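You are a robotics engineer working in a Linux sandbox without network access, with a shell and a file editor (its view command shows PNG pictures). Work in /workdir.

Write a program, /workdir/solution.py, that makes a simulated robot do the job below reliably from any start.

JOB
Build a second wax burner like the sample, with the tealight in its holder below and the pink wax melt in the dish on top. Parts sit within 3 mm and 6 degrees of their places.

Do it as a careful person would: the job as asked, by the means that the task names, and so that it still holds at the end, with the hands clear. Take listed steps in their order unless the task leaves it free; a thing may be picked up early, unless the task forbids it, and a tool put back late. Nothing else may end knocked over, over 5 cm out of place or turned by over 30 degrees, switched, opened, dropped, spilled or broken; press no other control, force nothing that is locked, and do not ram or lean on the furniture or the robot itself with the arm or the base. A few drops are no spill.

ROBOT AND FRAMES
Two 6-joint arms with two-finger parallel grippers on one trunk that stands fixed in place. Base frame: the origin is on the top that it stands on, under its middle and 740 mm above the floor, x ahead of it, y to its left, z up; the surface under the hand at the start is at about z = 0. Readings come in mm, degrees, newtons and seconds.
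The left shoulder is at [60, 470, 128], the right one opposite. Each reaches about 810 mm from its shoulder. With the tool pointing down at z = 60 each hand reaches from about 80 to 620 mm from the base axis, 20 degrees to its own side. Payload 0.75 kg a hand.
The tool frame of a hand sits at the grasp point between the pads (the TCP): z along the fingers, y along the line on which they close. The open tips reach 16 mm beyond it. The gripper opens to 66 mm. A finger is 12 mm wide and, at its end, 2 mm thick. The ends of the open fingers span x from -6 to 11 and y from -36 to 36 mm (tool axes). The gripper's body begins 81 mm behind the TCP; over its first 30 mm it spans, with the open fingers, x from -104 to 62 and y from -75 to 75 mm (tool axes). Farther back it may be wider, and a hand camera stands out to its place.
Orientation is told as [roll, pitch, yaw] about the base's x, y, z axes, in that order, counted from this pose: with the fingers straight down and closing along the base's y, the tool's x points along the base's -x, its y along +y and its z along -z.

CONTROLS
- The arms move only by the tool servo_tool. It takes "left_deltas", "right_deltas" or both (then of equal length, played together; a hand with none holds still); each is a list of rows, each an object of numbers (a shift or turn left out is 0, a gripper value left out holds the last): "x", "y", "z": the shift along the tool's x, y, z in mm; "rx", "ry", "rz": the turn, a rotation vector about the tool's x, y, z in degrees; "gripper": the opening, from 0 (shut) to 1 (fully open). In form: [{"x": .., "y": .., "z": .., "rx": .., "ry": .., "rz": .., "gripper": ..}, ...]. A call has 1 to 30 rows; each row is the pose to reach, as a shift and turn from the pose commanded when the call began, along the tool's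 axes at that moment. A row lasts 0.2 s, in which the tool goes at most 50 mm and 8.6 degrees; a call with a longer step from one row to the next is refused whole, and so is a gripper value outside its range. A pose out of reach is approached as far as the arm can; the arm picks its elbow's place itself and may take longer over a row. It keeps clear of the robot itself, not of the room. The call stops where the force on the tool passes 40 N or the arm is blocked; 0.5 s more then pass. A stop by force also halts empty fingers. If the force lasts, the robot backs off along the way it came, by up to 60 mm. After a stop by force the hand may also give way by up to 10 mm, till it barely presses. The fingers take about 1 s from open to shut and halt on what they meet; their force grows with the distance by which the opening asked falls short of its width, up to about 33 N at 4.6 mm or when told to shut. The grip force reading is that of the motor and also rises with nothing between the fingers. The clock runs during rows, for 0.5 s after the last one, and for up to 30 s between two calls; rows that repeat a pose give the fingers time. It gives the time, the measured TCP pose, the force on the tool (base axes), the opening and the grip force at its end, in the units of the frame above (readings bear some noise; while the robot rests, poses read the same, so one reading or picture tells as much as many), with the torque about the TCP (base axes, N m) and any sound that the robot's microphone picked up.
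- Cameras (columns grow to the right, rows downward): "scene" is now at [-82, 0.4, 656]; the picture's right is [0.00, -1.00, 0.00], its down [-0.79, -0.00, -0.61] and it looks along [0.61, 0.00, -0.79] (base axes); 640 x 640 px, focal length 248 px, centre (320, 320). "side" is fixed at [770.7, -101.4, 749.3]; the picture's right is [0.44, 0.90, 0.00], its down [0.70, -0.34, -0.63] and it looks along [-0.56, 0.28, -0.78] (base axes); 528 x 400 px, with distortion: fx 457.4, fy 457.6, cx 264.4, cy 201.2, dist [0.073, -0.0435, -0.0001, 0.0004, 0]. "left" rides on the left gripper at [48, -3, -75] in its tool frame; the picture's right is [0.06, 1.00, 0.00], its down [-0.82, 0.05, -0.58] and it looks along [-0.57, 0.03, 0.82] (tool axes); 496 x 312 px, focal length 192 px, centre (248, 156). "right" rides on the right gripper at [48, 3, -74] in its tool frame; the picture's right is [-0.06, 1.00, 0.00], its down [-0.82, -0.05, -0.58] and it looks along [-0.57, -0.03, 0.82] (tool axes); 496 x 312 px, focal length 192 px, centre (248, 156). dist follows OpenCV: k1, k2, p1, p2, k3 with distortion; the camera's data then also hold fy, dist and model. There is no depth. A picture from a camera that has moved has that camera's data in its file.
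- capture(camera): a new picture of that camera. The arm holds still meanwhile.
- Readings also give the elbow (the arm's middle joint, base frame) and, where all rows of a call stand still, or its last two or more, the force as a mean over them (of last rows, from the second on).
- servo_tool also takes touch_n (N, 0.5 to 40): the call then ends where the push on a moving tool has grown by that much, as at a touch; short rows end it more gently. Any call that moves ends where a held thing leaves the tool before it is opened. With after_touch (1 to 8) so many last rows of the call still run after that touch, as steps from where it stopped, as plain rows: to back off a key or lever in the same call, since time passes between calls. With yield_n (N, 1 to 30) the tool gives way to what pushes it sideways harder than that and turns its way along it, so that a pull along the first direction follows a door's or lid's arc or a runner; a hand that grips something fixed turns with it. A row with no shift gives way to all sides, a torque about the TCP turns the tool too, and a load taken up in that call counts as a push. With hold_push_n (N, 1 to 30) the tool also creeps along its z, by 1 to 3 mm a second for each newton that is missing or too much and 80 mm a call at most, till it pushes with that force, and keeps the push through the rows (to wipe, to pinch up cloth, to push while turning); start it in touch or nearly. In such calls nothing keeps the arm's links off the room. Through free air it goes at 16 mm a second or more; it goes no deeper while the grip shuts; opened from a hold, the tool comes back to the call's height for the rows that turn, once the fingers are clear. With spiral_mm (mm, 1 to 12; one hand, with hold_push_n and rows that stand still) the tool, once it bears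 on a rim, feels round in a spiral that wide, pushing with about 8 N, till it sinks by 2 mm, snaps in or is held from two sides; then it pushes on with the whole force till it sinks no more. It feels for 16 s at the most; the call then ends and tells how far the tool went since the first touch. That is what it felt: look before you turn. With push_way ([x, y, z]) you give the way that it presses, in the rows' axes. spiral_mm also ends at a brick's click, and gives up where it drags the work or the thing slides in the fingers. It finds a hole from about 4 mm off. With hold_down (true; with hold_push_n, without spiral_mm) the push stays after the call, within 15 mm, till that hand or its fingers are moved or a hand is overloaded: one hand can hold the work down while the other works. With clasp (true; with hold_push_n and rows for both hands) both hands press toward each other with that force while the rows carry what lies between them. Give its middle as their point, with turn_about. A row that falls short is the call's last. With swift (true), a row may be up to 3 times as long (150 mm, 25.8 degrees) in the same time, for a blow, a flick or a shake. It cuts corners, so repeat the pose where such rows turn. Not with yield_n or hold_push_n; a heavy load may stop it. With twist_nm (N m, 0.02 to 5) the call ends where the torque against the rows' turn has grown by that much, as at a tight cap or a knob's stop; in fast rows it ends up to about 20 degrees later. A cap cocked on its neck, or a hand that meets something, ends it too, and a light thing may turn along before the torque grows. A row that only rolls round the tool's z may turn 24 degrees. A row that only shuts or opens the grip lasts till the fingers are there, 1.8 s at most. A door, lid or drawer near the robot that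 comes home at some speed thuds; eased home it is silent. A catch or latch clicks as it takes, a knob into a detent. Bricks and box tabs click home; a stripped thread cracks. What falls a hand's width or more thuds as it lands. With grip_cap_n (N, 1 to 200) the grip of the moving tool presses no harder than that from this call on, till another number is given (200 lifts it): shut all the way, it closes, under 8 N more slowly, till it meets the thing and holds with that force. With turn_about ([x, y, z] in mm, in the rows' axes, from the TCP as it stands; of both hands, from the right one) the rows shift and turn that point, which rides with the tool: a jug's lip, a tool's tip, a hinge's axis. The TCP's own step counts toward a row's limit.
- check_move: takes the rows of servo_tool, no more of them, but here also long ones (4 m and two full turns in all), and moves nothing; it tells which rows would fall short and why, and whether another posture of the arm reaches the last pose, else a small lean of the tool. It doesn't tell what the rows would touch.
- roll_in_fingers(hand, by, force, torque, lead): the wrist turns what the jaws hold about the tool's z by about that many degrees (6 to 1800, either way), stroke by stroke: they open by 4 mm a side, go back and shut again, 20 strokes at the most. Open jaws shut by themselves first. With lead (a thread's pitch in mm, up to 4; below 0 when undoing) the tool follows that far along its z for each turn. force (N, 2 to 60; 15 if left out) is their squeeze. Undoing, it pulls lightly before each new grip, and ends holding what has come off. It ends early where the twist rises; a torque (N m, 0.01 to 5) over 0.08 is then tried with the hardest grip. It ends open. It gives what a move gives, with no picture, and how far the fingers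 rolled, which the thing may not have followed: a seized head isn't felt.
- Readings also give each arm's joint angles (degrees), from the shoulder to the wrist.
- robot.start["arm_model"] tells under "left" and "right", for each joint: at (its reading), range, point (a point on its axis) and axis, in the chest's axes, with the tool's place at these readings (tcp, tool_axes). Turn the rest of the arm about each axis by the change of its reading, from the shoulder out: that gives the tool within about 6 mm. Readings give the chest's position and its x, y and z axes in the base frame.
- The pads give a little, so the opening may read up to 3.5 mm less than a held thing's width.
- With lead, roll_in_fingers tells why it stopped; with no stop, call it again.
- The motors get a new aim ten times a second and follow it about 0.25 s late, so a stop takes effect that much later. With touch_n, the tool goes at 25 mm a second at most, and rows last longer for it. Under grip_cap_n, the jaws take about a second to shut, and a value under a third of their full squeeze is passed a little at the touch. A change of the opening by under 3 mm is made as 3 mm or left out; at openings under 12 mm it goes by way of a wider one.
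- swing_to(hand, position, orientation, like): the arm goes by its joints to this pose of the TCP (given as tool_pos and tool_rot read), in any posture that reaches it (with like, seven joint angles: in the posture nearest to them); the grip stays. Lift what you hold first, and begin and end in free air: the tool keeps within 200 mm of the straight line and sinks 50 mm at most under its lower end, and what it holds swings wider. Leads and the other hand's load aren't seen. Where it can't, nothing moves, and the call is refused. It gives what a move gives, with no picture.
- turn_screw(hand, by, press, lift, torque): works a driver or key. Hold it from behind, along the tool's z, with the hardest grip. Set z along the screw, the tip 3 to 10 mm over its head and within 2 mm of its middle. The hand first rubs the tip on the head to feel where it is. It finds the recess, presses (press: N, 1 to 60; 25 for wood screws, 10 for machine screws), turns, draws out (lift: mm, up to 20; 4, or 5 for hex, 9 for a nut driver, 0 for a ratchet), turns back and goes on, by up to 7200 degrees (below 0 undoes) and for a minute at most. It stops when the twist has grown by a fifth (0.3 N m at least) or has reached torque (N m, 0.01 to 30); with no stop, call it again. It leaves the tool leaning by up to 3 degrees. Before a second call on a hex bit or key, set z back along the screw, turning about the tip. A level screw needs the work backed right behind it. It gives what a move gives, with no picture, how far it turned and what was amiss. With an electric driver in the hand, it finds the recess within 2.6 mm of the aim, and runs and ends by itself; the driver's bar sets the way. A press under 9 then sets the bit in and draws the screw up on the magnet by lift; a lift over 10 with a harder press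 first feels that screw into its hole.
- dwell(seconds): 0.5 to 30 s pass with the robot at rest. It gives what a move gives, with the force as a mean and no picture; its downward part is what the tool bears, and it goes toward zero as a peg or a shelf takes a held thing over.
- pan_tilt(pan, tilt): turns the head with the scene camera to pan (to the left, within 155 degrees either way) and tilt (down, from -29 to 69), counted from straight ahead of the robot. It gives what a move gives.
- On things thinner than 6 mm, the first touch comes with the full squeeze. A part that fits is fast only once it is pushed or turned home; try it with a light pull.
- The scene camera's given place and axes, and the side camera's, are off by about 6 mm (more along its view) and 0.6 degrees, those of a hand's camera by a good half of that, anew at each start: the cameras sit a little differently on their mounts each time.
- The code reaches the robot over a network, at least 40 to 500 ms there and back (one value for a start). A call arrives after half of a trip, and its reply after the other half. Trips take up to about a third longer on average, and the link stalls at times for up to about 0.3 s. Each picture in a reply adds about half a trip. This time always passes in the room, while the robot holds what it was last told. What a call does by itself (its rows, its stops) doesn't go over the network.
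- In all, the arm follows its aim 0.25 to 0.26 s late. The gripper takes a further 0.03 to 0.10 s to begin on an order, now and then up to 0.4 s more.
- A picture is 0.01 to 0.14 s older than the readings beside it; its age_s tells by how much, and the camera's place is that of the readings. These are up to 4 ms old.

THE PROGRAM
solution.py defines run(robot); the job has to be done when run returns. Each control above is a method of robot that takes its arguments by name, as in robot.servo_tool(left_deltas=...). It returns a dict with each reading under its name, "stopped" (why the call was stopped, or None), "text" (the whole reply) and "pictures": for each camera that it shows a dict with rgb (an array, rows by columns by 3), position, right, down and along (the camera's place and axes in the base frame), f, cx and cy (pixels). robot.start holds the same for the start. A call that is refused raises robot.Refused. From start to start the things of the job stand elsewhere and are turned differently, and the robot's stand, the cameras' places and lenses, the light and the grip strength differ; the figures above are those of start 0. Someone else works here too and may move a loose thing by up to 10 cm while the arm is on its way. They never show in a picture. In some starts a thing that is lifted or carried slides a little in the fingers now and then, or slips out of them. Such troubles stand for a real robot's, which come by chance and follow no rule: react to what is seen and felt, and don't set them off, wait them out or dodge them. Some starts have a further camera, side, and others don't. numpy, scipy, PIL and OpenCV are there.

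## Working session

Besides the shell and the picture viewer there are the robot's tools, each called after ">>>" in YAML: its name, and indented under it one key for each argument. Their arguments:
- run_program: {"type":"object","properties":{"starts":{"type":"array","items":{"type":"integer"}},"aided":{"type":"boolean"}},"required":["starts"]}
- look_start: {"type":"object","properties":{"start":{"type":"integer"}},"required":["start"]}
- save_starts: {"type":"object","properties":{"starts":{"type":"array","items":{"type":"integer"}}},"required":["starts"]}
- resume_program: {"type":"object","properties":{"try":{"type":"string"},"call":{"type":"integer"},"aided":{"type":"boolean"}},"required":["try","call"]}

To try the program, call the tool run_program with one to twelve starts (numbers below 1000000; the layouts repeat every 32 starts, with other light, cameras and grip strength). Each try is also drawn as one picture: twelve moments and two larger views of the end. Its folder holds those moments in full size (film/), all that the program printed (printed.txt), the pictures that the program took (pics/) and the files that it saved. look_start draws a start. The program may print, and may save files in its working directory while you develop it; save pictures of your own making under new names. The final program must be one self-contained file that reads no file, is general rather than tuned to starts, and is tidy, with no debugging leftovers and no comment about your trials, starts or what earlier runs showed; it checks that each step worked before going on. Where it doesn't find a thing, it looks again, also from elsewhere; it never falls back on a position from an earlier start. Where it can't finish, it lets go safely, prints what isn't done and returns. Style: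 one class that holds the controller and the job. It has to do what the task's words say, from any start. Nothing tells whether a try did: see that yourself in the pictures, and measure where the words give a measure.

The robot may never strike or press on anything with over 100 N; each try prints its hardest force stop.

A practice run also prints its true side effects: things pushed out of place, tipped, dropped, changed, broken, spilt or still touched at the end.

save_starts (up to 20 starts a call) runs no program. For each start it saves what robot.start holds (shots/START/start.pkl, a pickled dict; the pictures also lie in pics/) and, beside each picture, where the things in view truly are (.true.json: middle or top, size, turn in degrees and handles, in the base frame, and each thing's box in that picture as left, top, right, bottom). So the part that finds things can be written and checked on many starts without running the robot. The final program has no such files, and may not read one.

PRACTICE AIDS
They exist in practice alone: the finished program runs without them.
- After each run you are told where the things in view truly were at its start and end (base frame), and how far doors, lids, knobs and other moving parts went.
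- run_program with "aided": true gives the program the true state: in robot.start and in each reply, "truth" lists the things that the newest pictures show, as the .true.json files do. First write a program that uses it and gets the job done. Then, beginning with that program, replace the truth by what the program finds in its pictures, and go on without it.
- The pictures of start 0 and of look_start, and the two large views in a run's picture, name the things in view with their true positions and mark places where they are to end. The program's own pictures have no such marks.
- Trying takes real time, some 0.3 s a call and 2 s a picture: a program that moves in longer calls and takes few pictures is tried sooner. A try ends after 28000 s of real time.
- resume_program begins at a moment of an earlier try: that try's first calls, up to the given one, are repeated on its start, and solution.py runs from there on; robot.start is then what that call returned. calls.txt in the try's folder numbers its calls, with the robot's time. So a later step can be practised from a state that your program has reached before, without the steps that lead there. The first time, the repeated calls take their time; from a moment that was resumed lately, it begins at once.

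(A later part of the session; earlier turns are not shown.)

View /workdir/runs/046_start27/film.png

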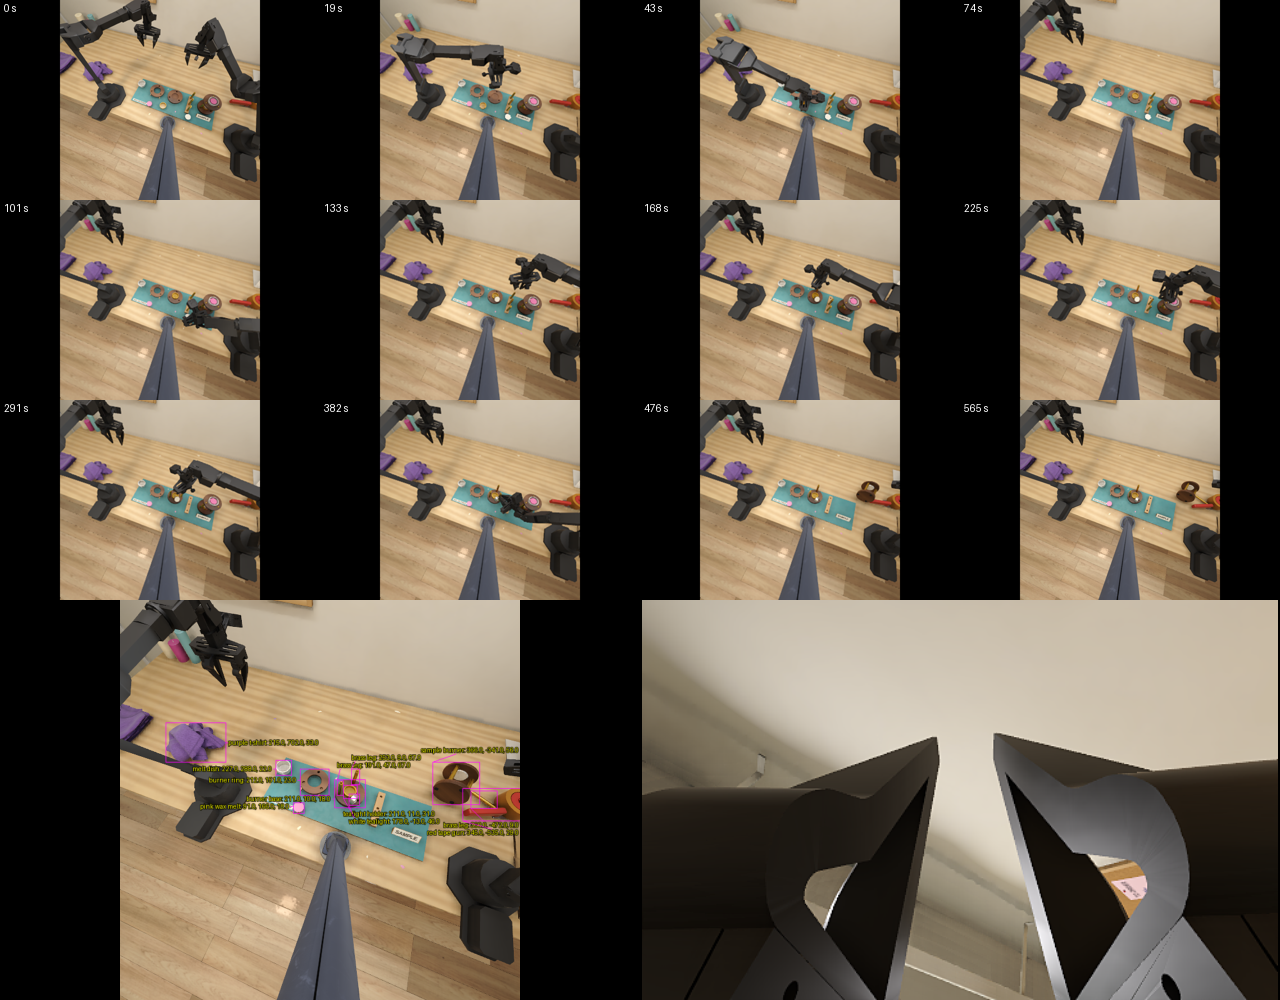

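```bash
cd /workdir && cat src/c_arm.py src/d_job.py
```

```text
# ---------------------------------------------------------------- arms

JOINTS = [0, 1, 3, 4, 5, 6]
OPEN = 66.0
PAD = np.array([3.5, 0, 12])
EASY_POSTURE = (20, 90, 0, 70, 0)
JOINT_SLACK = np.array([0.33, 0.55, 0.4, 0.15, 0.15, 0.33])
SCATTER = np.array([0.07, 0.12, 0.22, 0.1, 0.2, 0.1])
# An arm's readings are off by a turn of each joint, a shift and turn of the room, a shift
# that rides with the tool, and a little play, which changes as the arm moves.
PLAY = np.array([0.7, 0.7, 0.7, 0.17, 0.17, 0.17])
ERROR_SPREAD = np.r_[0.8, 0.2, 0.35, 3.2, 1.9, 2.2, 10, 10, 2.5, 0.2, 0.2, 0.7, 2, 2, 3.5, PLAY]


def make_arm(name, start):
    model = start['arm_model'][name]
    root, home = frame(start['chest position']), frame(model['tcp'])
    root[:3, :3] = Rotation.from_matrix(np.transpose(start['chest axes'])).as_matrix()
    home[:3, :3] = Rotation.from_matrix(np.transpose(model['tool_axes'])).as_matrix()
    zero, axes, pivots, limits = (np.array(model[key], float)[JOINTS]
                                  for key in ('at', 'axis', 'point', 'range'))
    limits += [2, -2]
    limits[2, 0] = 16
    return Record(name=name, root=root, home=home, zero=zero, axes=unit(axes), pivots=pivots,
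                  limits=limits, joints=zero, order=zero, width=OPEN,
                  slack=np.c_[np.zeros(6), JOINT_SLACK],
                  slack_doubt=np.array([np.diag([0.5, 0.3 * s]) ** 2 for s in JOINT_SLACK]),
                  error=0 * ERROR_SPREAD, error_doubt=np.diag(ERROR_SPREAD ** 2), seen_at=zero,
                  mount=None, cast=None, calibrated=False, load=None, parked=False)


def chain(arm, joints):
    """The tool's pose as the motors would read it, and its Jacobian."""
    pose, axes, pivots = arm.root, np.zeros((6, 3)), np.zeros((6, 3))
    for index, (axis, pivot) in enumerate(zip(arm.axes, arm.pivots)):
        axes[index], pivots[index] = pose[:3, :3] @ axis, carry(pose, pivot)
        link = frame(turn=axis * (joints[index] - arm.zero[index]))
        link[:3, 3] = pivot - link[:3, :3] @ pivot
        pose = pose @ link
    pose = pose @ arm.home
    return pose, np.c_[np.radians(np.cross(axes, pose[:3, 3] - pivots)), axes].T


def error_map(pose, jacobian):
    room = np.eye(6)
    room[:3, 3:] = np.radians(np.cross(pose[:3, 3], np.eye(3)))
    return np.hstack([jacobian, room, np.vstack([pose[:3, :3], np.zeros((3, 3))]), np.eye(6)])


def tool_at(arm, joints=None):
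    """Where the tool truly is, by all that the pictures have told."""
    pose, jacobian = chain(arm, arm.joints if joints is None else joints)
    return nudge(pose, error_map(pose, jacobian) @ arm.error)


def shoulder_of(arm):
    return carry(arm.root, arm.pivots[1])


def shoulder_to_wrist(arm, tool):
    return carry(tool @ inverse(arm.home), arm.pivots[4]) - shoulder_of(arm)


def within_reach(arm, tool):
    longest = length(arm.pivots[[2, 4]] - arm.pivots[[1, 2]]).sum()
    return length(shoulder_to_wrist(arm, tool)) < longest + 25


def solve(arm, target, seed=None, as_read=False):
    """The joint angles that bring the tool to target, or None."""
    if not within_reach(arm, target):
        return None
    if seed is None:
        out = shoulder_to_wrist(arm, target) @ arm.root[:3, :3]
        seed = np.r_[np.degrees(np.arctan2(out[1], out[0])) * arm.axes[0, 2], EASY_POSTURE]
        pose = chain(arm, seed)[0]
        roll = gap(pose, aligned(target, pose[:3, 2]))[3:] @ pose[:3, 2]
        seed[5] = roll * np.sign(arm.axes[5] @ arm.home[:3, 2])
    joints = np.array(seed)
    for _ in range(16):
        pose, jacobian = chain(arm, joints)
        miss = gap(pose if as_read else nudge(pose, error_map(pose, jacobian) @ arm.error), target)
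        if np.abs(miss).max() < 0.01:
            return joints
        step = np.linalg.lstsq(jacobian, miss, rcond=1e-4)[0]
        joints = joints + step * min(1, 25 / np.abs(step).max())
        if not as_read:
            joints = np.clip(joints, *arm.limits.T)
    return None


def strain(arm, joints):
    """A cost that grows toward a stretched elbow and a wrist bent or rolled far."""
    if joints is None or joints[2] < 30 or joints[4] > arm.limits[4, 1] - 4 or abs(joints[5]) > 160:
        return np.inf
    return (0.7 * max(55 - joints[2], 0) + max(joints[4] - 112, 0) + 0.5 * max(30 - joints[4], 0)
            + 0.08 * abs(joints[5]) + 0.1 * abs(joints[3]))


def backed(tool, distance):
    return tool @ frame((0, 0, -distance))


def hand_clearance(tool, width, cloud):
    """Least distance from the hand to a cloud of points."""
    x, y, z = carry(inverse(tool), cloud[length(cloud - carry(tool, (0, 0, -90))) < 190]).T
    y, up = np.abs(y), 16 - z
    out = y - width / 2
    solids = [(-up, -out, 0.89 * (out - 2.5 - 0.5 * up), x - 10 - 0.2 * up,
               0.93 * (-4 - 0.38 * up - x), out - 42),
              (45 - up, -out, out - 42, x - 22, -30 - x),
              (97 - up, up - 140, np.abs(x) - 33, y - 76),
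              (97 - up, up - 165, x, -105 - x, y - 26),
              (79 - up, up - 135, 30 - x, x - 64, y - 17),
              (97 - up, np.hypot(x, y) - 52)]
    return min(np.max(sides, 0).min(initial=99) for sides in solids)


def hand_corners(tool, width):
    half = width / 2 + 2
    corners = [(-2, half, 16), (9, half, 17), (22, half + 40, -29), (-30, half + 40, -29),
               (70, 20, -58), (38, 82, -76), (-38, 82, -76), (-111, 30, -76)]
    return carry(tool, np.vstack([corners, np.multiply(corners, [1, -1, 1])]))


def skin(tubes, spacing=6):
    """Points on the walls and tops of tubes."""
    points = [np.zeros((0, 3))]
    for inner, outer, bottom, top in tubes:
        hoops = [(outer, z) for z in np.arange(top, bottom, -spacing)]
        hoops += [(radius, top) for radius in np.arange(inner, outer, 1.5 * spacing)]
        points += [spokes(int(6.3 * r / spacing) + 1) * r + UP * z for r, z in hoops]
    return np.vstack(points)


def slab(centre, half):
    low, high = np.subtract(centre[:2], half), np.add(centre[:2], half)
    return np.array([(*spot, centre[2]) for spot in product(
        *(np.linspace(a, b, int((b - a) / 6) + 2) for a, b in zip(low, high)))])


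SIGN = ((228, -42, 29), (45, 10))
FURNITURE = np.vstack([RIM[:, :3], *(slab(*block) for block in (*FITTINGS[:4], SIGN))])
HEAD_POST = skin([(0, 50, 0, 45), (0, 24, 45, 420)], 10)
ARM_FOOT = skin([(0, 115, 0, 25), (0, 65, 25, 170)], 10)


# ---------------------------------------------------------------- the job

# Doubt about a part's pose (three shifts, three turns) in different situations.
AT_REST = np.array([0.8, 0.8, 0, 0, 0, 0.6])
ROUGH = np.array([5, 5, 0, 0, 0, 6])
LEANING = np.array([1.5, 1.5, 0.5, 2.5, 2.5, 0.1])
UPRIGHT = np.array([0.3, 0.3, 0, 0.4, 0.4, 0])
SEATED = np.array([0.3, 0.3, 0, 0, 0, 0.1])
IN_SEAT = np.array([1.2, 1.2, 0.3, 0.3, 0.3, 1])
LET_GO = np.array([2, 2, 1.5, 2.5, 2.5, 2])
IN_HAND = np.array([1.2, 0.6, 1, 0.7, 1, 1])
SLID = np.array([4, 1, 4, 2, 10, 3])
MOST_STEPS = 16


class BurnerBuilder:
    """Controls both arms and builds the burner part by part."""

    def __init__(self, robot):
        self.robot = robot
        self.arms = [make_arm(name, robot.start) for name in ('left', 'right')]
        self.room, self.overview = np.eye(4), None
        self.take_readings(robot.start)
        for arm in self.arms:
            camera = camera_pose(robot.start['pictures'][arm.name])
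            arm.mount = inverse(chain(arm, arm.joints)[0]) @ camera
        self.board = thing('board', BOARD, frame())
        sample = [(BASE, (0, 0, 0)), (RING, (0, 0, 98)), (DISH, (0, 0, 96)), (MELT, (0, 0, 100))]
        sample += [(HOLDER, (0, 0, 13)), (TEALIGHT, (0, 0, 17))]
        sample += [(LEG, (*hole, 6)) for hole in HOLES]
        self.sample = [thing('sample', form, frame(np.add(SAMPLE_AT, at))) for form, at in sample]

        self.base = base = self.part('base', BASE, at=BASE_AT)
        base.built, base.spread = True, np.zeros(6)
        holder = self.part('holder', HOLDER, base, (0, 0, 13), depth=5, span=48, tips=(7, 11))
        tealight = self.part('tealight', TEALIGHT, holder, (0, 0, 4), depth=14, span=38,
                             tips=(8, 10.5), squeeze=18)
        legs = [self.part(f'leg {index + 1}', LEG, base, (*hole, 6), at, depth=12, span=13,
                          tips=(57, 78), spread=UPRIGHT)
                for index, (hole, at) in enumerate(zip(HOLES, LEGS_AT[::-1]))]
        ring = self.part('ring', RING, base, (0, 0, 98), RING_AT, depth=11, span=28.7,
                         tips=(-3, 2), dip=20, fuss=1.5, after=[tealight, *legs])
        dish = self.part('dish', DISH, ring, (0, 0, -2), depth=12, span=58, tips=(14.5,))
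        melt = self.part('melt', MELT, dish, (0, 0, 4), depth=22, span=38, tips=(11.5,),
                         squeeze=6, dip=1, fuss=3)
        self.parts = [holder, tealight, *legs, ring, dish, melt]

    @staticmethod
    def part(name, form, host=None, seat=(0, 0, 0), at=None, **traits):
        """A part that goes depth deep into its seat on host, after certain others. The fingers
        take it where it is span wide, with squeeze, their tips at one of the heights in tips.
        They may dip that far below the seat's rim. Fuss is the cost of leaning the hand there."""
        part = thing(name, form, at and frame(at), AT_REST)
        vars(part).update(host=host, seat=frame(seat), after=[], squeeze=200, dip=-1, fuss=0,
                          sighted=at is not None, not_at=[], steps=0, source=None, goal=None,
                          grasp=None, hold=None, failed=[], on_edge=False)
        vars(part).update(traits)
        return part

    # ------------------------------------------------------------ moving

    def take_readings(self, reply):
        """Takes the joint angles from the tool's pose, which reads finer than they do."""
        for arm in self.arms:
            pose = frame(reply[arm.name + '_tool_pos'])
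            angles = reply[arm.name + '_tool_rot']
            pose[:3, :3] = Rotation.from_euler('xyz', angles, degrees=True).as_matrix()
            coarse = np.array(reply[arm.name + '_joint angles'])[JOINTS]
            fine = solve(arm, self.room @ pose @ DOWN, coarse, as_read=True)
            arm.joints = coarse if fine is None or np.abs(fine - coarse).max() > 2 else fine
            arm.width = reply[arm.name + '_width']

    def send(self, arm, orders, width=None, **options):
        """Plays joint orders as tool rows. Returns why the robot stopped early, or None."""
        for first in range(0, len(orders), 30):
            origin = inverse(chain(arm, arm.order)[0])
            rows = []
            for order in orders[first:first + 30]:
                step = gap(np.eye(4), origin @ chain(arm, order)[0])
                rows.append(dict(zip(('x', 'y', 'z', 'rx', 'ry', 'rz'), step.tolist())))
                if width is not None:
                    rows[-1]['gripper'] = float(np.clip(width / OPEN, 0, 1))
            reply = self.robot.servo_tool(**{arm.name + '_deltas': rows}, **options)
            self.take_readings(reply)
            arm.order = order
            if reply['stopped']:
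                arm.order = arm.joints + arm.slack[:, 0]
                arm.slack_doubt[:, 0, 0] += 1
                return reply['stopped']
        return None

    def follow(self, arm, path, width=None, free=True):
        """Moves through joint angles, ordering each joint beyond its aim by the lag that
        friction gives it. After a move through free air that lag is learned anew, and it is
        taken back out of the order so that the joints do not creep on."""
        start, last, order = arm.joints, arm.joints, arm.order
        heading, orders = np.zeros(6), []
        for joints in path:
            moving = np.abs(joints - last) > 0.05
            heading = np.where(moving, np.sign(joints - last), heading)
            last = np.where(moving, joints, last)
            aim = joints + arm.slack[:, 0] + arm.slack[:, 1] * heading
            stride = gap(chain(arm, order)[0], chain(arm, aim)[0])
            pieces = int(max(length(stride[:3]) / 46, length(stride[3:]) / 8)) + 1
            orders += list(np.linspace(order, aim, pieces + 1)[1:])
            order = aim
        arm.parked = False
        stopped = self.send(arm, [*orders, order, order - free * arm.slack[:, 1] * heading], width)
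        self.feel_load(arm)
        if stopped:
            raise RuntimeError(f'the {arm.name} arm was stopped: {stopped}')
        for index in np.flatnonzero(heading * free):
            doubt, probe = arm.slack_doubt[index], np.array([1, heading[index]])
            doubt[0, 0] += 0.03 ** 2 + (0.004 * np.abs(arm.joints - start).sum()) ** 2
            gain = doubt @ probe / (probe @ doubt @ probe + SCATTER[index] ** 2)
            arm.slack[index] += gain * (order[index] - arm.joints[index] - probe @ arm.slack[index])
            doubt -= np.outer(gain, probe @ doubt)

    def line(self, arm, target, stride=12, width=None, free=True):
        """Moves the tool straight to target, stride mm a row, and ends gently."""
        start = tool_at(arm)
        step = gap(start, target)
        rows = int(max(length(step[:3]) / stride, length(step[3:]) / 4)) + 1
        path = [arm.joints]
        for share in np.r_[np.arange(1, rows), rows - 0.3, rows] / rows:
            path.append(solve(arm, nudge(start, step * share), path[-1]))
            if path[-1] is None:
                raise RuntimeError(f'the {arm.name} arm does not reach')
        self.follow(arm, path[1:], width, free)

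    def settle(self, arm, target, tolerance, point=PAD, tries=3):
        """Goes to target and corrects till this point of the tool is near enough."""
        for _ in range(tries):
            self.line(arm, target)
            miss = carry(tool_at(arm), point) - carry(target, point)
            if length(miss * [1, 1, 0.5]) < tolerance:
                break

    def grip(self, arm, width, squeeze=200):
        """Sets the opening while the arm holds still."""
        self.send(arm, [arm.order] * (5 if width < 1 else 2), width, grip_cap_n=squeeze)

    def obstacles(self, without=()):
        clouds = [FURNITURE, carry(self.room, HEAD_POST)]
        clouds += [ARM_FOOT + shoulder_of(arm) * [1, 1, 0] for arm in self.arms]
        for body in [self.base, *self.sample, *self.parts]:
            if body.pose is not None and not body.held and not any(body is b for b in without):
                clouds.append(carry(body.pose, skin(body.shape.tubes)))
        return np.vstack(clouds)

    @staticmethod
    def room_round(arm, tool, cloud):
        """Least distance from the hand and its load to the cloud and the ground."""
        least = hand_clearance(tool, arm.width, cloud)
        if arm.load is not None:
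            least = min(least, clearance(arm.load.shape, tool @ arm.load.pose, cloud))
        return min(least, height_over_ground(hand_corners(tool, arm.width)))

    @staticmethod
    def lifted(arm, joints, height):
        """The posture raised to height, drawn toward the shoulder as far as that needs."""
        tool = tool_at(arm, joints)
        if tool[2, 3] >= height:
            return joints
        inward = unit((shoulder_of(arm) - tool[:3, 3]) * [1, 1, 0])
        for pull in range(0, 160, 20):
            found = solve(arm, frame(inward * pull + UP * (height - tool[2, 3])) @ tool, joints)
            if found is not None and found[2] > 26:
                return found
        return joints

    @staticmethod
    def sweep(arm, stations):
        """Joint angles along the stations, spaced for brisk rows with soft starts and ends."""
        times = [0.0]
        for start, end in zip(stations, stations[1:]):
            poses = [chain(arm, joints)[0] for joints in np.linspace(start, end, 5)]
            steps = np.array([gap(a, b) for a, b in zip(poses, poses[1:])])
            rows = np.maximum(length(steps[:, :3]) / 22, length(steps[:, 3:]) / 4.8).sum()
            times.append(times[-1] + rows + 1e-6)
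        share = np.linspace(0, 1, int(times[-1]) + 3)[1:]
        eased = times[-1] * share ** 2 * (3 - 2 * share)
        return np.array([np.interp(eased, times, joint) for joint in np.transpose(stations)]).T

    def travel(self, arm, target, width=None, onward=None):
        """Goes to target or a little above it, since the arm may sag over a long way.
        It arrives in the posture that leads on to the pose onward."""
        self.clear_view(arm)
        seed = solve(arm, target if onward is None else onward)
        sag = min(0.06 * length((target - tool_at(arm))[:2, 3]), 15)
        higher, goal = (solve(arm, raised(target, rise), seed) for rise in (sag, 0))
        self.pass_over(arm, higher if strain(arm, higher) < np.inf else goal, width)

    def pass_over(self, arm, goal, width=None, lowest=0):
        """Goes to the posture goal by the lowest way that keeps clear of everything."""
        if goal is None:
            raise RuntimeError(f'the {arm.name} arm does not reach')
        cloud, target = self.obstacles(), tool_at(arm, goal)
        ends = [self.room_round(arm, tool, cloud) for tool in (tool_at(arm), target)]
        best = None
        for height in np.unique(np.maximum([0, 90, 115, 140, 165, 190, 215, 240, 270], lowest)):
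            path = self.sweep(arm, [arm.joints, self.lifted(arm, arm.joints, height),
                                    self.lifted(arm, goal, height), goal])
            spare = 99
            for joints in path:
                tool = tool_at(arm, joints)
                wanted = min(25, *(room - 3 + 0.15 * length((tool - end)[:2, 3])
                                   for room, end in zip(ends, (tool_at(arm), target))))
                spare = min(spare, self.room_round(arm, tool, cloud) - wanted)
            if best is None or spare > best[0]:
                best = spare, path
            if spare >= 0:
                break
        self.follow(arm, best[1], width)

    def clear_view(self, but=None):
        for arm in self.arms:
            if arm is not but and not arm.parked:
                self.park(arm)

    def park(self, arm):
        """Takes a hand out to its own side, clear of the work and of the head's view."""
        shoulder = carry(inverse(self.room), shoulder_of(arm))
        aside = self.room @ frame((shoulder[0] + 270, shoulder[1], 260)) @ DOWN
        self.pass_over(arm, solve(arm, aside), lowest=190)
        arm.parked = True
```

```bash
cd /workdir && grep -n -E "Trouble|INJECT|stopp" runs/046_start27/log.txt | cut -c1-220 | head -40; tail -60 runs/046_start27/calls.txt | cut -c1-160 | head -45
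```

```text
99:Trouble: INJECT tealight r=27
103:Trouble: the tealight slipped out of the fingers
166:   !! 108 stopped in row 10 (right hand): the held thing left the tool; the commanded pose is now the measured one []
170:Trouble: the leg 2 slipped out of the fingers
356:Trouble: the leg 3 does not go in
361:Trouble: the right arm does not reach
392:Trouble: row 5 steps farther than a row can; nothing moved
396:Trouble: row 6 steps farther than a row can; nothing moved
400:Trouble: row 6 steps farther than a row can; nothing moved
404:Trouble: row 6 steps farther than a row can; nothing moved
408:Trouble: row 6 steps farther than a row can; nothing moved
412:Trouble: row 6 steps farther than a row can; nothing moved
416:Trouble: row 6 steps farther than a row can; nothing moved
420:Trouble: row 6 steps farther than a row can; nothing moved
424:Trouble: row 6 steps farther than a row can; nothing moved
428:Trouble: row 6 steps farther than a row can; nothing moved
432:Trouble: row 6 steps farther than a row can; nothing moved
436:Trouble: row 6 steps farther than a row can; nothing moved
440:Trouble: row 6 steps farther than a row can; nothing moved
444:Trouble: row 6 steps farther than a row can; nothing moved
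448:Trouble: row 6 steps farther than a row can; nothing moved
452:Trouble: row 6 steps farther than a row can; nothing moved
456:Trouble: row 6 steps farther than a row can; nothing moved
460:Trouble: row 6 steps farther than a row can; nothing moved
464:Trouble: row 6 steps farther than a row can; nothing moved
468:Trouble: row 6 steps farther than a row can; nothing moved
472:Trouble: row 6 steps farther than a row can; nothing moved
476:Trouble: row 6 steps farther than a row can; nothing moved
480:Trouble: row 6 steps farther than a row can; nothing moved
484:Trouble: row 6 steps farther than a row can; nothing moved
488:Trouble: row 6 steps farther than a row can; nothing moved
490:Trouble: row 6 steps farther than a row can; nothing moved
218 379.1 s capture
219 382.2 s servo_tool
220 382.4 s capture
221 384.5 s servo_tool
222 386.0 s servo_tool
223 387.5 s servo_tool
224 387.7 s capture
225 390.9 s servo_tool
226 391.0 s capture
227 393.4 s servo_tool
228 394.9 s servo_tool
229 396.4 s servo_tool
230 396.6 s capture
231 398.6 s servo_tool
232 400.1 s servo_tool
233 400.2 s capture
234 402.4 s servo_tool
235 403.9 s servo_tool
236 404.1 s capture
237 407.1 s servo_tool
238 407.3 s capture
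239 409.4 s servo_tool
240 414.0 s servo_tool
241 414.9 s servo_tool
242 415.1 s capture
243 422.0 s servo_tool
244 422.2 s capture
245 426.1 s servo_tool
246 427.0 s servo_tool
247 428.2 s servo_tool
248 429.2 s servo_tool
249 430.5 s servo_tool
250 430.7 s capture
251 432.1 s servo_tool
252 433.6 s servo_tool
253 434.5 s servo_tool
254 436.0 s servo_tool
255 437.0 s servo_tool
256 438.6 s servo_tool
257 438.7 s capture
258 440.2 s servo_tool
259 441.6 s servo_tool
260 442.6 s servo_tool
261 444.1 s servo_tool
262 445.0 s servo_tool
```

```bash
cd /workdir && cat src/e_job.py
```

```text
    # ------------------------------------------------------------ seeing

    def picture(self, camera):
        return self.robot.capture(camera=camera)['pictures'][camera]

    def scenery(self, arm=None):
        """The bodies whose edges are fitted, and those that only hide things."""
        known = [part for part in (self.base, *self.parts) if part.pose is not None
                 and (not part.held or arm is not None and part is arm.load)]
        return ([self.board, *self.sample[:3], *(part for part in known if part.sighted)],
                [*self.sample[3:], *(part for part in known if not part.sighted)])

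    def survey(self):
        """Takes the hands out of the way and finds the board and the loose parts."""
        for arm in self.arms:
            self.follow(arm, self.sweep(arm, [arm.joints, self.lifted(arm, arm.joints, 260)]), OPEN)
            self.park(arm)
        self.find_board()
        for part in sorted(self.parts, key=lambda part: -part.shape.radius):
            if part.pose is None:
                self.search(self.overview, part, thorough=False)

    def find_board(self):
        """Finds the board with the head camera and makes its frame the working frame."""
        for pan in (None, 0, 30, -30):
            if pan is not None:
                self.robot.pan_tilt(pan=pan, tilt=55)
            picture = self.picture('scene')
            boards = board_guesses(make_view(picture, camera_pose(picture), np.eye(4), None))
            views = [self.head_view(picture, inverse(board)) for board in boards]
            view = max(views, key=lambda view: view.hits, default=None)
            if views and view.hits > max(200, 0.5 * view.samples):
                midway = frame(eye_of(view) / 2)
                board = camera_pose(picture) @ inverse(view.tool)
                level = aligned(board @ midway, UP) @ inverse(midway)
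                room = inverse(raised(level, -level[2, 3]))
                for arm in self.arms:
                    arm.root = room @ inverse(self.room) @ arm.root
                    arm.error_doubt += arm.calibrated * np.diag(0.4 * ERROR_SPREAD) ** 2
                self.room, self.overview = room, view
                return
        raise RuntimeError('the kit board was not found')

    def head_view(self, picture, room):
        doubt = np.diag(np.square([12, 12, 10, 0.8, 0.8, 1.2]))
        view = make_view(picture, room @ camera_pose(picture), np.eye(4), doubt)
        return fit(view, *self.scenery())[0]

    def calibrate(self, arm):
        """Before an arm's first task: finds where its camera sits from the outline of the
        fingers, then its readings' error and its colour cast from above the board."""
        outward = (self.base.pose[:3, 3] - shoulder_of(arm)) * [1, 1, 0]
        yaw = np.degrees(np.arctan2(outward[1], outward[0]))
        spot = shoulder_of(arm) * [1, 1, 0] + unit(outward) * min(length(outward), 440) + UP * 190
        self.travel(arm, frame(spot, (0, 0, yaw)) @ DOWN, OPEN)
        steps = [mount_error(self.robot.start['pictures'][arm.name], arm.mount,
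                             self.robot.start[arm.name + '_width'])]
        for width in (40, OPEN):
            self.grip(arm, width)
            steps.append(mount_error(self.picture(arm.name), arm.mount, arm.width))
        arm.mount, arm.calibrated = nudge(arm.mount, np.median(steps, 0)), True
        arm.cast = colour_cast(self.look(arm))

    def look(self, arm):
        """Takes a picture with the hand and corrects the hand's pose and the parts' by it."""
        read, jacobian = chain(arm, arm.joints)
        since = gap(chain(arm, arm.seen_at)[0], read)
        kept = np.ones(len(ERROR_SPREAD))
        kept[-6:] = np.exp(-(length(since[:3]) + 3 * length(since[3:]) + 5) / 120)
        fresh = ERROR_SPREAD ** 2 * (1 - kept ** 2 + 0.003 * (1 - kept[-1]))
        arm.error, arm.seen_at = arm.error * kept, arm.joints
        arm.error_doubt = arm.error_doubt * np.outer(kept, kept) + np.diag(fresh)
        mapping = error_map(read, jacobian)
        doubt = mapping @ arm.error_doubt @ mapping.T
        bodies, screens = self.scenery(arm)
        if arm.load is not None:
            arm.load.pose = arm.load.grasp
        picture = self.picture(arm.name)
        start = make_view(picture, tool_at(arm), arm.mount, doubt, arm.width, arm.cast)
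        view, fitted = best_fit(start, bodies, screens)
        if view.hits > max(25, 0.3 * view.samples):
            gain = arm.error_doubt @ mapping.T @ np.linalg.inv(doubt)
            arm.error = arm.error + gain @ (gap(read, view.tool) - mapping @ arm.error)
            arm.error_doubt = arm.error_doubt - gain @ (doubt - view.doubt) @ gain.T
        view.tool = tool_at(arm)
        for body, found in zip(bodies, fitted):
            body.match, body.seen = found.match, found.seen
        whole = self.shows([body for body in bodies if body.built])
        for body, found in zip(bodies, fitted):
            if body.spread is not None and (whole if body.built else self.shows([body])):
                body.pose = rested(body.shape, found.pose) if body.spread is LEANING else found.pose
                body.swell = found.swell
        return view

    @staticmethod
    def shows(bodies, share=0.55):
        """Whether the last picture showed these bodies where they are thought to be."""
        seen = sum(body.seen for body in bodies)
        return seen >= 20 and sum(body.seen * body.match for body in bodies) > share * seen

    # Each of the next three yields poses to try for a part, with their doubt and a bias.

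    def likely_poses(self, view, part):
        """Where it was, in its seat if it was near there, or, for a leg, in any empty hole.
        A melt that meets the dish's rim as it falls tumbles onto its edge."""
        last = part.source if part.pose is None else part.pose
        if view.width is None or last is None:
            return
        if part.host is not None and part.host.built:
            seat = self.seat_of(part)
            if length((last - seat)[:2, 3]) < 50:
                yield seat, IN_SEAT * (2 if part.shape is MELT else 1), 0.04
                yield seat, LET_GO, -0.02
                if part.shape is MELT:
                    for bearing, spin in product(range(0, 360, 20), (0, 15)):
                        turn = tipped(82, bearing) @ frame(-UP * MELT.height / 2, UP * spin)
                        yield frame(seat[:3, 3] + UP * (MELT.radius - 1)) @ turn, 2.5 * IN_SEAT, 0
        if part.pose is not None and part.sighted:
            yield part.pose, LET_GO, -0.03
        if part.shape is LEG:
            legs = [leg for leg in self.parts if leg.shape is LEG]
            taken = [leg.pose for leg in legs if leg is not part and leg.pose is not None]
            for hole in (*map(frame, LEGS_AT), *map(self.seat_of, legs)):
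                if all(length((hole - pose)[:3, 3]) > 10 for pose in taken):
                    yield hole, IN_SEAT, 0

    def resting_poses(self, view, part):
        """Flat on the table or the board, or leaning over the board's edge."""
        eye, form = eye_of(view), part.shape
        foot = form.tubes[0][1]
        for point, turn in product(self.patches(view, part), unlike_turns(form)):
            def on_ray(height):
                return eye + (point - eye) * (height - eye[2]) / (point[2] - eye[2])

            beyond, outward = board_edge(point)
            for level in [0] * int(beyond > 0) + [BOARD_TOP] * int(beyond < 12):
                yield frame(on_ray(level + form.height) - UP * form.height, turn), ROUGH, 0
            if -12 < beyond < foot + 10 and view.width is not None:
                for lean in np.radians([13, 21, 29]):
                    axis = UP * np.cos(lean) + outward * np.sin(lean)
                    top = on_ray(foot * np.sin(lean) + form.height * axis[2])
                    pose = aligned(frame(top - axis * form.height, turn), axis)
                    yield pose, ROUGH + LEANING, -0.01

    def fallen_poses(self, view, part):
        """On top of other things, tilted, or on its side. The holder cannot rest high up:
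        what shines like it there is a leg."""
        form, eye, cloud = part.shape, eye_of(view), self.obstacles([part])
        if form is LEG:
            ways = [(point, turn) for point, turn in rods(view, self.others(part))
                    if self.unchecked(view, part, point)]
        else:
            tilts = (15, 35) if form is RING else (20, 40, 65, 90)
            turns = [frame(), *(tipped(*way) for way in product(tilts, range(0, 360, 45)))]
            spins = [frame(turn=spin) for spin in unlike_turns(form)]
            points = self.patches(view, part)[:3] if view.width is not None and part.host else []
            ways = [(point, turn @ spin) for point, turn, spin in product(points, turns, spins)]
        for point, turn in ways:
            level = tilt_of(turn) < 1 or form is LEG and abs(tilt_of(turn) - 90) < 1
            spread = ROUGH + (IN_SEAT if level else 2 * LET_GO)
            pose = come_to_rest(form, turn, eye, point, cloud)
            if form is not HOLDER or pose[2, 3] < 65:
                yield pose, spread, -0.02 if level else -0.08

    def patches(self, view, part):
        """Where a part's colour shows. The white of the loose dish is not the tealight's."""
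        points, eye = [] if part.shape is LEG else blobs(view, part.shape, 5), eye_of(view)
        for body in self.others(part):
            if part.shape is TEALIGHT and body.name == 'dish' and not body.built:
                way = middle_of(DISH, body.pose) - eye
                points = [point for point in points
                          if length(np.cross(way, unit(point - eye))) > DISH.radius]
        return [point for point in points if self.unchecked(view, part, point)]

    def unchecked(self, view, part, point):
        """Whether a place may hold the part. What shows far off at a grazing angle may lie
        beyond the table, and the head offers no place that a hand found empty."""
        empty = part.not_at if view.width is None else []
        to_eye = eye_of(view) - point
        return (length((point - self.room[:3, 3])[:2]) > 70
                and length(to_eye[:2]) < 150 + 2 * to_eye[2]
                and all(length((point - spot)[:2]) > 25 for spot in empty))

    def others(self, part):
        """The bodies that may hide a part or be mistaken for it."""
        return [body for body in sum(self.scenery(), [])
                if body is not part and not (part is self.base and body.built)]

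    def search(self, view, part, thorough=True):
        """Looks for a part anywhere in a view. Returns whether it was found.
        What has not been lifted yet cannot have fallen onto something else."""
        others, near = self.others(part), view.width is not None
        untouched = part.grasp is None and part.shape is not LEG
        colour = silhouette_share if part.shape is MELT and near and not untouched else colour_share
        best, best_score = None, 0.5 if not near else 0.71 if thorough else 0.85
        samples = len(outline(part.shape, np.full(3, 200)))
        steady = copy(view)
        steady.doubt = np.zeros((6, 6))
        for poses in (self.likely_poses, self.resting_poses, self.fallen_poses)[:2 + thorough]:
            for pose, spread, score in poses(view, part):
                found = fit(steady, [thing(part.name, part.shape, pose, spread)], others)[1][0]
                grounded, fallen = poses == self.resting_poses, poses == self.fallen_poses
                apart_from = others if grounded or fallen and untouched else self.sample
                if any(self.overlap(found, other) for other in apart_from):
                    continue
                if grounded and (tilt_of(found.pose) > 7) == (spread is ROUGH):
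                    continue
                score += (0.65 * found.match * min(1, found.seen / (0.55 * samples))
                          + 0.35 * colour(view, found, others)
                          - max(board_edge(found.pose[:3, 3])[0] - 130, 0) / 1000)
                if grounded:
                    score -= 0.03 * near * misfit(part.shape, found.pose)
                elif score > best_score and fallen:
                    score -= 0.04 * unrest(part.shape, found.pose, self.obstacles([part]))
                if score > best_score:
                    best, best_score = found, score
            if best_score > (0.96 if part.shape is LEG else 0.85):
                break
        if best is not None:
            part.pose, part.match, part.seen = best.pose, best.match, best.seen
            part.sighted = near and length(best.pose[:3, 3] - eye_of(view)) < 340
            self.classify(part)
        return best is not None

    @staticmethod
    def overlap(body, other):
        """Whether a body lies within the outline of another one that stands on the ground."""
        apart = length((body.pose - other.pose)[:2, 3])
        return other.shape.radius > 0 and apart < body.shape.radius + other.shape.radius - 8

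    def seated(self, part):
        """Whether a part lies in its seat on a host that is built in."""
        if not part.host.built:
            return False
        miss = gap(self.snapped(part, part.pose, self.seat_of(part)), part.pose)
        return (length(miss[:2]) < (8 if part.shape is MELT else 2.5) and length(miss[3:]) < 5
                and abs(miss[2]) < max(2.5, 0.35 * part.depth))

    def classify(self, part):
        """Notes whether a part is in its seat, on the ground, or on something else."""
        form = part.shape
        if part is self.base:
            part.pose = rested(form, self.snapped(part, part.source, part.pose))
            for other in self.built():
                other.pose, other.sighted = self.seat_of(other), part.sighted
            return
        if form is MELT:
            part.on_edge = part.host.built and tilt_of(part.pose) > 60 and part.pose[2, 3] > 90
            part.span = form.height if part.on_edge else round(2 * form.radius)
        part.built = self.seated(part)
        resting = rested(form, part.pose)
        level = tilt_of(resting) < 1 or abs(tilt_of(resting) - 90) < 1
        if part.built:
            part.pose = raised(aligned(part.pose, UP), (self.seat_of(part) - part.pose)[2, 3])
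            part.spread = UPRIGHT if form is LEG else SEATED
        elif part.on_edge:
            rise = self.seat_of(part)[2, 3] + form.radius - 1 - middle_of(form, part.pose)[2]
            part.pose, part.spread = raised(part.pose, rise), LET_GO * [1, 1, 0, 1, 1, 1]
        elif abs((resting - part.pose)[2, 3]) < 3.5 and (level or misfit(form, resting) < 8):
            part.pose, part.spread = resting, AT_REST if level else LEANING
        else:
            part.spread = IN_SEAT if tilt_of(part.pose) < 1.5 else LET_GO

    def lose(self, part):
        part.source, part.pose, part.sighted = part.pose, None, False
        if part is self.base:
            for other in self.built():
< truncated lines 268-436 >
...], cloud,
                              depth - fall + self.leeway(part), turning=10 * (part.shape is RING))

    def plan(self, part, start, spot=None):
        """The cheapest way for one arm to take a part from start to its seat (or to spot)."""
        cloud, best = self.obstacles([part]), Record(cost=np.inf, spot=spot)
        beside = self.obstacles([part, part.host if spot is None else None])
        toppled = tilt_of(start) > 50
        starts = [start]
        if part.shape is LEG and toppled:
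            starts.append(start @ frame(UP * LEG.height, (0, 180, 0)))
        holds = self.holds(part, toppled, spot)
        for (cost, lean, hold), arm, start in product(holds, self.arms, starts):
            cost += part.fuss * abs(lean) * (spot is None)
            cost += 15 * part.failed.count((arm.name, lean))
            if cost < best.cost:
                extra, tool = self.best_turn(arm, start, hold, part.shape.pitch,
                                             self.openings(part, start), cloud,
                                             part.depth + self.leeway(part) + 5)
                cost += extra
            if cost < best.cost:
                cost += self.delivery(arm, part, inverse(start) @ tool, spot, beside)[0]
            if cost < best.cost:
                vars(best).update(cost=cost, arm=arm, tool=tool, lean=lean, start=start)
        return best

    def free_spots(self, part, first):
        """Bare, flat places with room all round, where arm first and the one nearest to the
        base reach with ease. Only the table between the board and the robot is trusted.
        A leg is to lie there in line with the arm; what is on edge is to lean till it topples."""
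        form = part.shape
        cloud, radius = self.obstacles([part]), max(form.radius, 0.4 * form.height)
        spots = ground_grid((-340, -260), (600, 540), 20.0, 0.0).reshape(-1, 3)
        spots[:, 2] = ground_under(spots)
        spots = spots[(np.abs(spots[:, 1]) < BOARD_HALF[1])
                      | (spots[:, 1] * (self.room[1, 3] - spots[:, 1]) > 0)]
        cost = 0.3 * length(spots - self.base.pose[:3, 3])
        for arm in (first, self.nearest_arm(self.base)):
            cost += np.maximum(np.abs(length((spots - shoulder_of(arm))[:, :2]) - 350) - 100, 0)
        heights = cloud[:, 2]
        margin = np.where(heights > BOARD_TOP + 1, 30, 10) + np.clip(heights / 2 - 15, 0, 60)
        taken = []
        for spot in spots[np.argsort(cost)]:
            if ((length((cloud - spot)[:, :2]) - margin).min() > radius
                    and all(length(spot - other) > 45 for other in taken)
                    and (spot[2] > 0 or bare(self.overview, spot, radius + 25))):
                taken.append(spot)
                outward = unit((spot - shoulder_of(first)) * [1, 1, 0])
                if form is LEG:
                    lying = aligned(frame(spot + UP * form.radius), outward)
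                    yield lying @ frame(-UP * form.height / 2)
                elif part.on_edge:
                    yield aligned(frame(spot + UP * form.tubes[0][1] / 2 ** 0.5), outward + UP)
                else:
                    yield frame(spot)
                if len(taken) == 8:
                    return

    def nearest_arm(self, part):
        return min(self.arms, key=lambda arm: length(shoulder_of(arm) - part.pose[:3, 3]))

    def choose(self, part):
        """The plan for a part's next move: to its seat, or to a spot where a better hold or
        the other arm can take it. Its cost is infinite where there is none."""
        direct = self.plan(part, part.pose)
        if direct.cost > (55 if part.shape is not LEG else 150):
            for spot in self.free_spots(part, self.nearest_arm(part)):
                first = self.plan(part, part.pose, spot)
                if first.cost < direct.cost - 10 and (
                        part.on_edge or self.plan(part, spot).cost < direct.cost - 20):
                    return first
        return direct

    # ------------------------------------------------------------ handling

    @staticmethod
    def snapped(part, pose, goal):
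        """The goal, turned about its axis to be nearest to pose as far as the part allows."""
        turn, pitch = gap(goal, aligned(pose, goal[:3, 2]))[3:] @ goal[:3, 2], part.shape.pitch
        return goal @ frame(turn=(0, 0, pitch * round(turn / pitch) if pitch else turn))

    def pick(self, plan, part):
        """Takes a part and lifts it clear."""
        arm, part.pose, part.hold = plan.arm, plan.start, (plan.arm.name, plan.lean)

        def aim(distance):
            turned = self.snapped(part, plan.start, part.pose)
            return backed(turned @ inverse(plan.start) @ plan.tool, distance)

        above, opening = self.overhang(part), self.openings(part, part.pose)[0]
        self.travel(arm, aim(above + 22), opening, plan.tool)
        try:
            for distance in (above, 0, 0):
                view = self.look(arm)
                if not self.shows([part], 0.7) or part.shape is MELT and part.spread is LET_GO:
                    self.refind(view, part)
                elif self.seated(part):
                    self.classify(part)
                moved = gap(plan.tool, aim(0))
                if length(moved[:3]) > 10 or length(moved[3:]) > 10 or part.built:
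                    raise RuntimeError(f'the {part.name} lies otherwise than was thought')
                if length(gap(tool_at(arm), aim(distance))[:3]) > 1.8:
                    self.settle(arm, aim(distance), 1.3)
            self.grip(arm, 0, part.squeeze)
            if not -5 < arm.width - part.span < 2.5:
                part.failed.append(part.hold)
                self.grip(arm, opening)
                self.lose(part)
                raise RuntimeError(f'the fingers missed the {part.name}')
        except RuntimeError:
            self.line(arm, backed(plan.tool, above + 22))
            raise
        tool = tool_at(arm)
        centred = gap(tool, aim(0))[:3] @ tool[:3, 1] * tool[:3, 1]
        part.source, part.goal = part.pose, plan.spot
        part.pose = part.grasp = inverse(tool) @ frame(-centred) @ part.pose
        part.held, part.spread, arm.load = True, IN_HAND, part
        self.line(arm, raised(tool, part.depth + self.leeway(part) + 5), 6, free=False)
        self.check_load(arm)

    @staticmethod
    def overhang(part):
        """How far the hand has to draw back for its tips to be clear of a part."""
        return part.shape.height - part.tips[0] + 10

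    @staticmethod
    def leeway(part):
        """The room that is left under a held part: enough for it to slide to the fingertips."""
        return max(part.shape.height - part.tips[0], 15)

    def feel_load(self, arm):
        """Notices by the opening where a load has left the fingers."""
        part = arm.load
        if part is not None and arm.width < part.span - 7:
            part.pose, part.held, arm.load = tool_at(arm) @ part.pose, False, None
            self.lose(part)
            self.withdraw(arm, 30)
            raise RuntimeError(f'the {part.name} slipped out of the fingers')

    def check_load(self, arm):
        """Looks at what the hand holds, and finds it anew if it has slid in the fingers."""
        part = arm.load
        view = self.look(arm)
        guesses = []
        if part.shape is LEG and slide_of(view, part) > 7:
            guesses.append((part.pose @ frame(-UP * slide_of(view, part)), 0))
        if part.match < 0.88 or length((part.pose - part.grasp)[:3, 3]) > 2:
            guesses += [(frame(PAD, (0, turn, 0)) @ frame(-PAD) @ part.pose, lead)
                        for turn, lead in ((0, 0.04), (18, 0.12), (-18, 0.12))]
        steady, guess = copy(view), copy(part)
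        steady.doubt, guess.spread = np.zeros((6, 6)), SLID
        for guess.pose, lead in guesses:
            found = fit(steady, [guess])[1][0]
            if found.seen >= 20 and found.match > max(part.match + lead, 0.7):
                part.pose, part.grasp, part.match = found.pose, found.pose, found.match
        self.audit(view)

    @staticmethod
    def ready(part):
        return all(other.built for other in (part.host, *part.after))

    def put(self, arm):
        """Brings the load to its seat, else to a free spot, else back; sets it down, lets go."""
        part = arm.load
        goals = [part.goal] * (part.goal is not None or self.ready(part))
        for spot in chained(goals, self.free_spots(part, arm)):
            cloud = self.obstacles([part.host if spot is None else None])
            tool = self.delivery(arm, part, inverse(part.pose), spot, cloud)[1]
            if tool is not None:
                break
        else:
            spot, tool = part.source, part.source @ inverse(part.pose)

        def goal():
            return self.seat_of(part) if spot is None else spot

        def aim(height, aside):
            turned = self.snapped(part, tool_at(arm) @ part.pose, goal())
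            return frame(aside + UP * height) @ turned @ inverse(part.pose)

        def offset():
            return (tool_at(arm) @ part.pose - goal())[:3, 3]

        def line_up(height, aside):
            for _ in range(4):
                self.settle(arm, aim(height, aside), 1.0, part.pose[:3, 3])
                self.check_load(arm)
                if length((offset() - aside)[:2]) < (1.1 if spot is None else 3):
                    break

        depth, fall = self.entry(part, inverse(part.pose), spot)
        self.travel(arm, raised(tool, depth - fall + self.leeway(part)), onward=tool)
        self.check_load(arm)
        # An arm that presses down gives way outward, so it aims a little short.
        outward = unit((tool[:3, 3] - shoulder_of(arm)) * [1, 1, 0])
        for aside in np.outer(np.r_[0, -0.9, 0.5, 1.7, -2, 0, 3.5] - 0.5 * (fall == 0), outward):
            line_up(depth + 4, aside)
            depth, fall = self.entry(part, inverse(part.pose), spot)
            self.line(arm, aim(fall if fall else -2, aside), 3, free=False)
            self.check_load(arm)
            if spot is not None or offset()[2] < fall + 0.55 * (depth - fall):
                break
            self.line(arm, raised(tool_at(arm), depth + 6 - offset()[2]), 5, free=False)
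        else:
            part.failed.append(part.hold)
            part.goal = next(self.free_spots(part, arm), part.source)
            raise RuntimeError(f'the {part.name} does not go in')
        if spot is None and part.shape is MELT and length(offset()[:2]) > 1.1:
            line_up(fall, aside)
        self.release(arm, self.snapped(part, tool_at(arm) @ part.pose, goal()), fall)
        self.judge(arm, part)

    def release(self, arm, expected, fall):
        """Opens the fingers and draws back. Over a fall they open only a little, to guide it."""
        part = arm.load
        part.pose, part.held, part.spread, arm.load = expected, False, LET_GO, None
        guiding = arm.width + (3 if part.shape is MELT else 5)
        self.grip(arm, min(OPEN, guiding if fall else part.span + 8))
        self.line(arm, raised(tool_at(arm), 10), 5, free=False)
        self.withdraw(arm, self.overhang(part) + 10)

    def withdraw(self, arm, distance):
        """Draws the hand back, and up till the fingers have room to open wide."""
        tool, cloud = backed(tool_at(arm), distance), self.obstacles()
        self.line(arm, tool)
        for rise in range(0, 80, 10):
            if hand_clearance(raised(tool, rise), OPEN, cloud) > 6:
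                if rise:
                    self.line(arm, raised(tool, rise))
                self.grip(arm, OPEN)
                return

    def judge(self, arm, part):
        """Looks at how a part has come to lie, and notes whether it is in its seat."""
        view = self.look(arm)
        self.refind(view, part)
        self.audit(view)

    # ------------------------------------------------------------ the order of work

    def locate(self, part):
        """Takes a step toward knowing where a part is. Returns False if none is needed."""
        if part.sighted:
            return False
        part.steps += 1
        if part.pose is None:
            self.find(part)
        else:
            self.sight(part)
        return True

    def advance(self):
        """Takes the next step of the work. Returns False where none is left."""
        if not self.base.sighted:
            return self.base.steps < MOST_STEPS and self.locate(self.base)
        for arm in self.arms:
            if arm.load is not None:
                arm.load.steps += 1
                if arm.load.steps > MOST_STEPS:
                    arm.load.goal = arm.load.source
                if arm.load.steps > MOST_STEPS + 3:
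                    return False
                self.put(arm)
                return True
        due = [part for part in self.parts
               if not part.built and part.steps < MOST_STEPS and self.ready(part)]
        for part in due:
            if self.locate(part):
                return True
            plan = self.choose(part)
            if plan.cost < np.inf:
                part.steps += 1
                if plan.arm.calibrated:
                    self.pick(plan, part)
                else:
                    self.calibrate(plan.arm)
                return True
        # What no hand can take may have been seen wrongly, so it gets another look.
        for part in due:
            part.sighted, part.steps = False, part.steps + MOST_STEPS // 4
        return bool(due)

    def let_go(self, arm):
        """Lowers what a hand still holds till it touches down, and opens the fingers."""
        tool = tool_at(arm)
        down = tool[:3, :3].T @ -UP * (tool[2, 3] + 10)
        rows = [dict(zip('xyz', (down * share).tolist())) for share in np.linspace(0, 1, 31)[1:]]
        self.take_readings(self.robot.servo_tool(**{arm.name + '_deltas': rows}, touch_n=8))
        arm.order = arm.joints
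        self.release(arm, tool_at(arm) @ arm.load.pose, 0)

    def attempt(self, step, *arguments):
        """Takes a step and returns what it does. Trouble is reported, and gives None."""
        try:
            return step(*arguments)
        except (RuntimeError, np.linalg.LinAlgError, self.robot.Refused) as trouble:
            print(f'Trouble: {trouble}')
            return None

    def run(self):
        self.attempt(self.survey)
        for _ in range(MOST_STEPS * len(self.parts)):
            if self.overview is None or self.attempt(self.advance) is False:
                break
        for arm in self.arms:
            if arm.load is not None:
                self.attempt(self.let_go, arm)
            if not arm.parked:
                self.attempt(self.park, arm)
        missing = [part.name for part in self.parts if not part.built]
        print('Not done: ' + ', '.join(missing) if missing else 'The burner is built.')


def run(robot):
    BurnerBuilder(robot).run()
```

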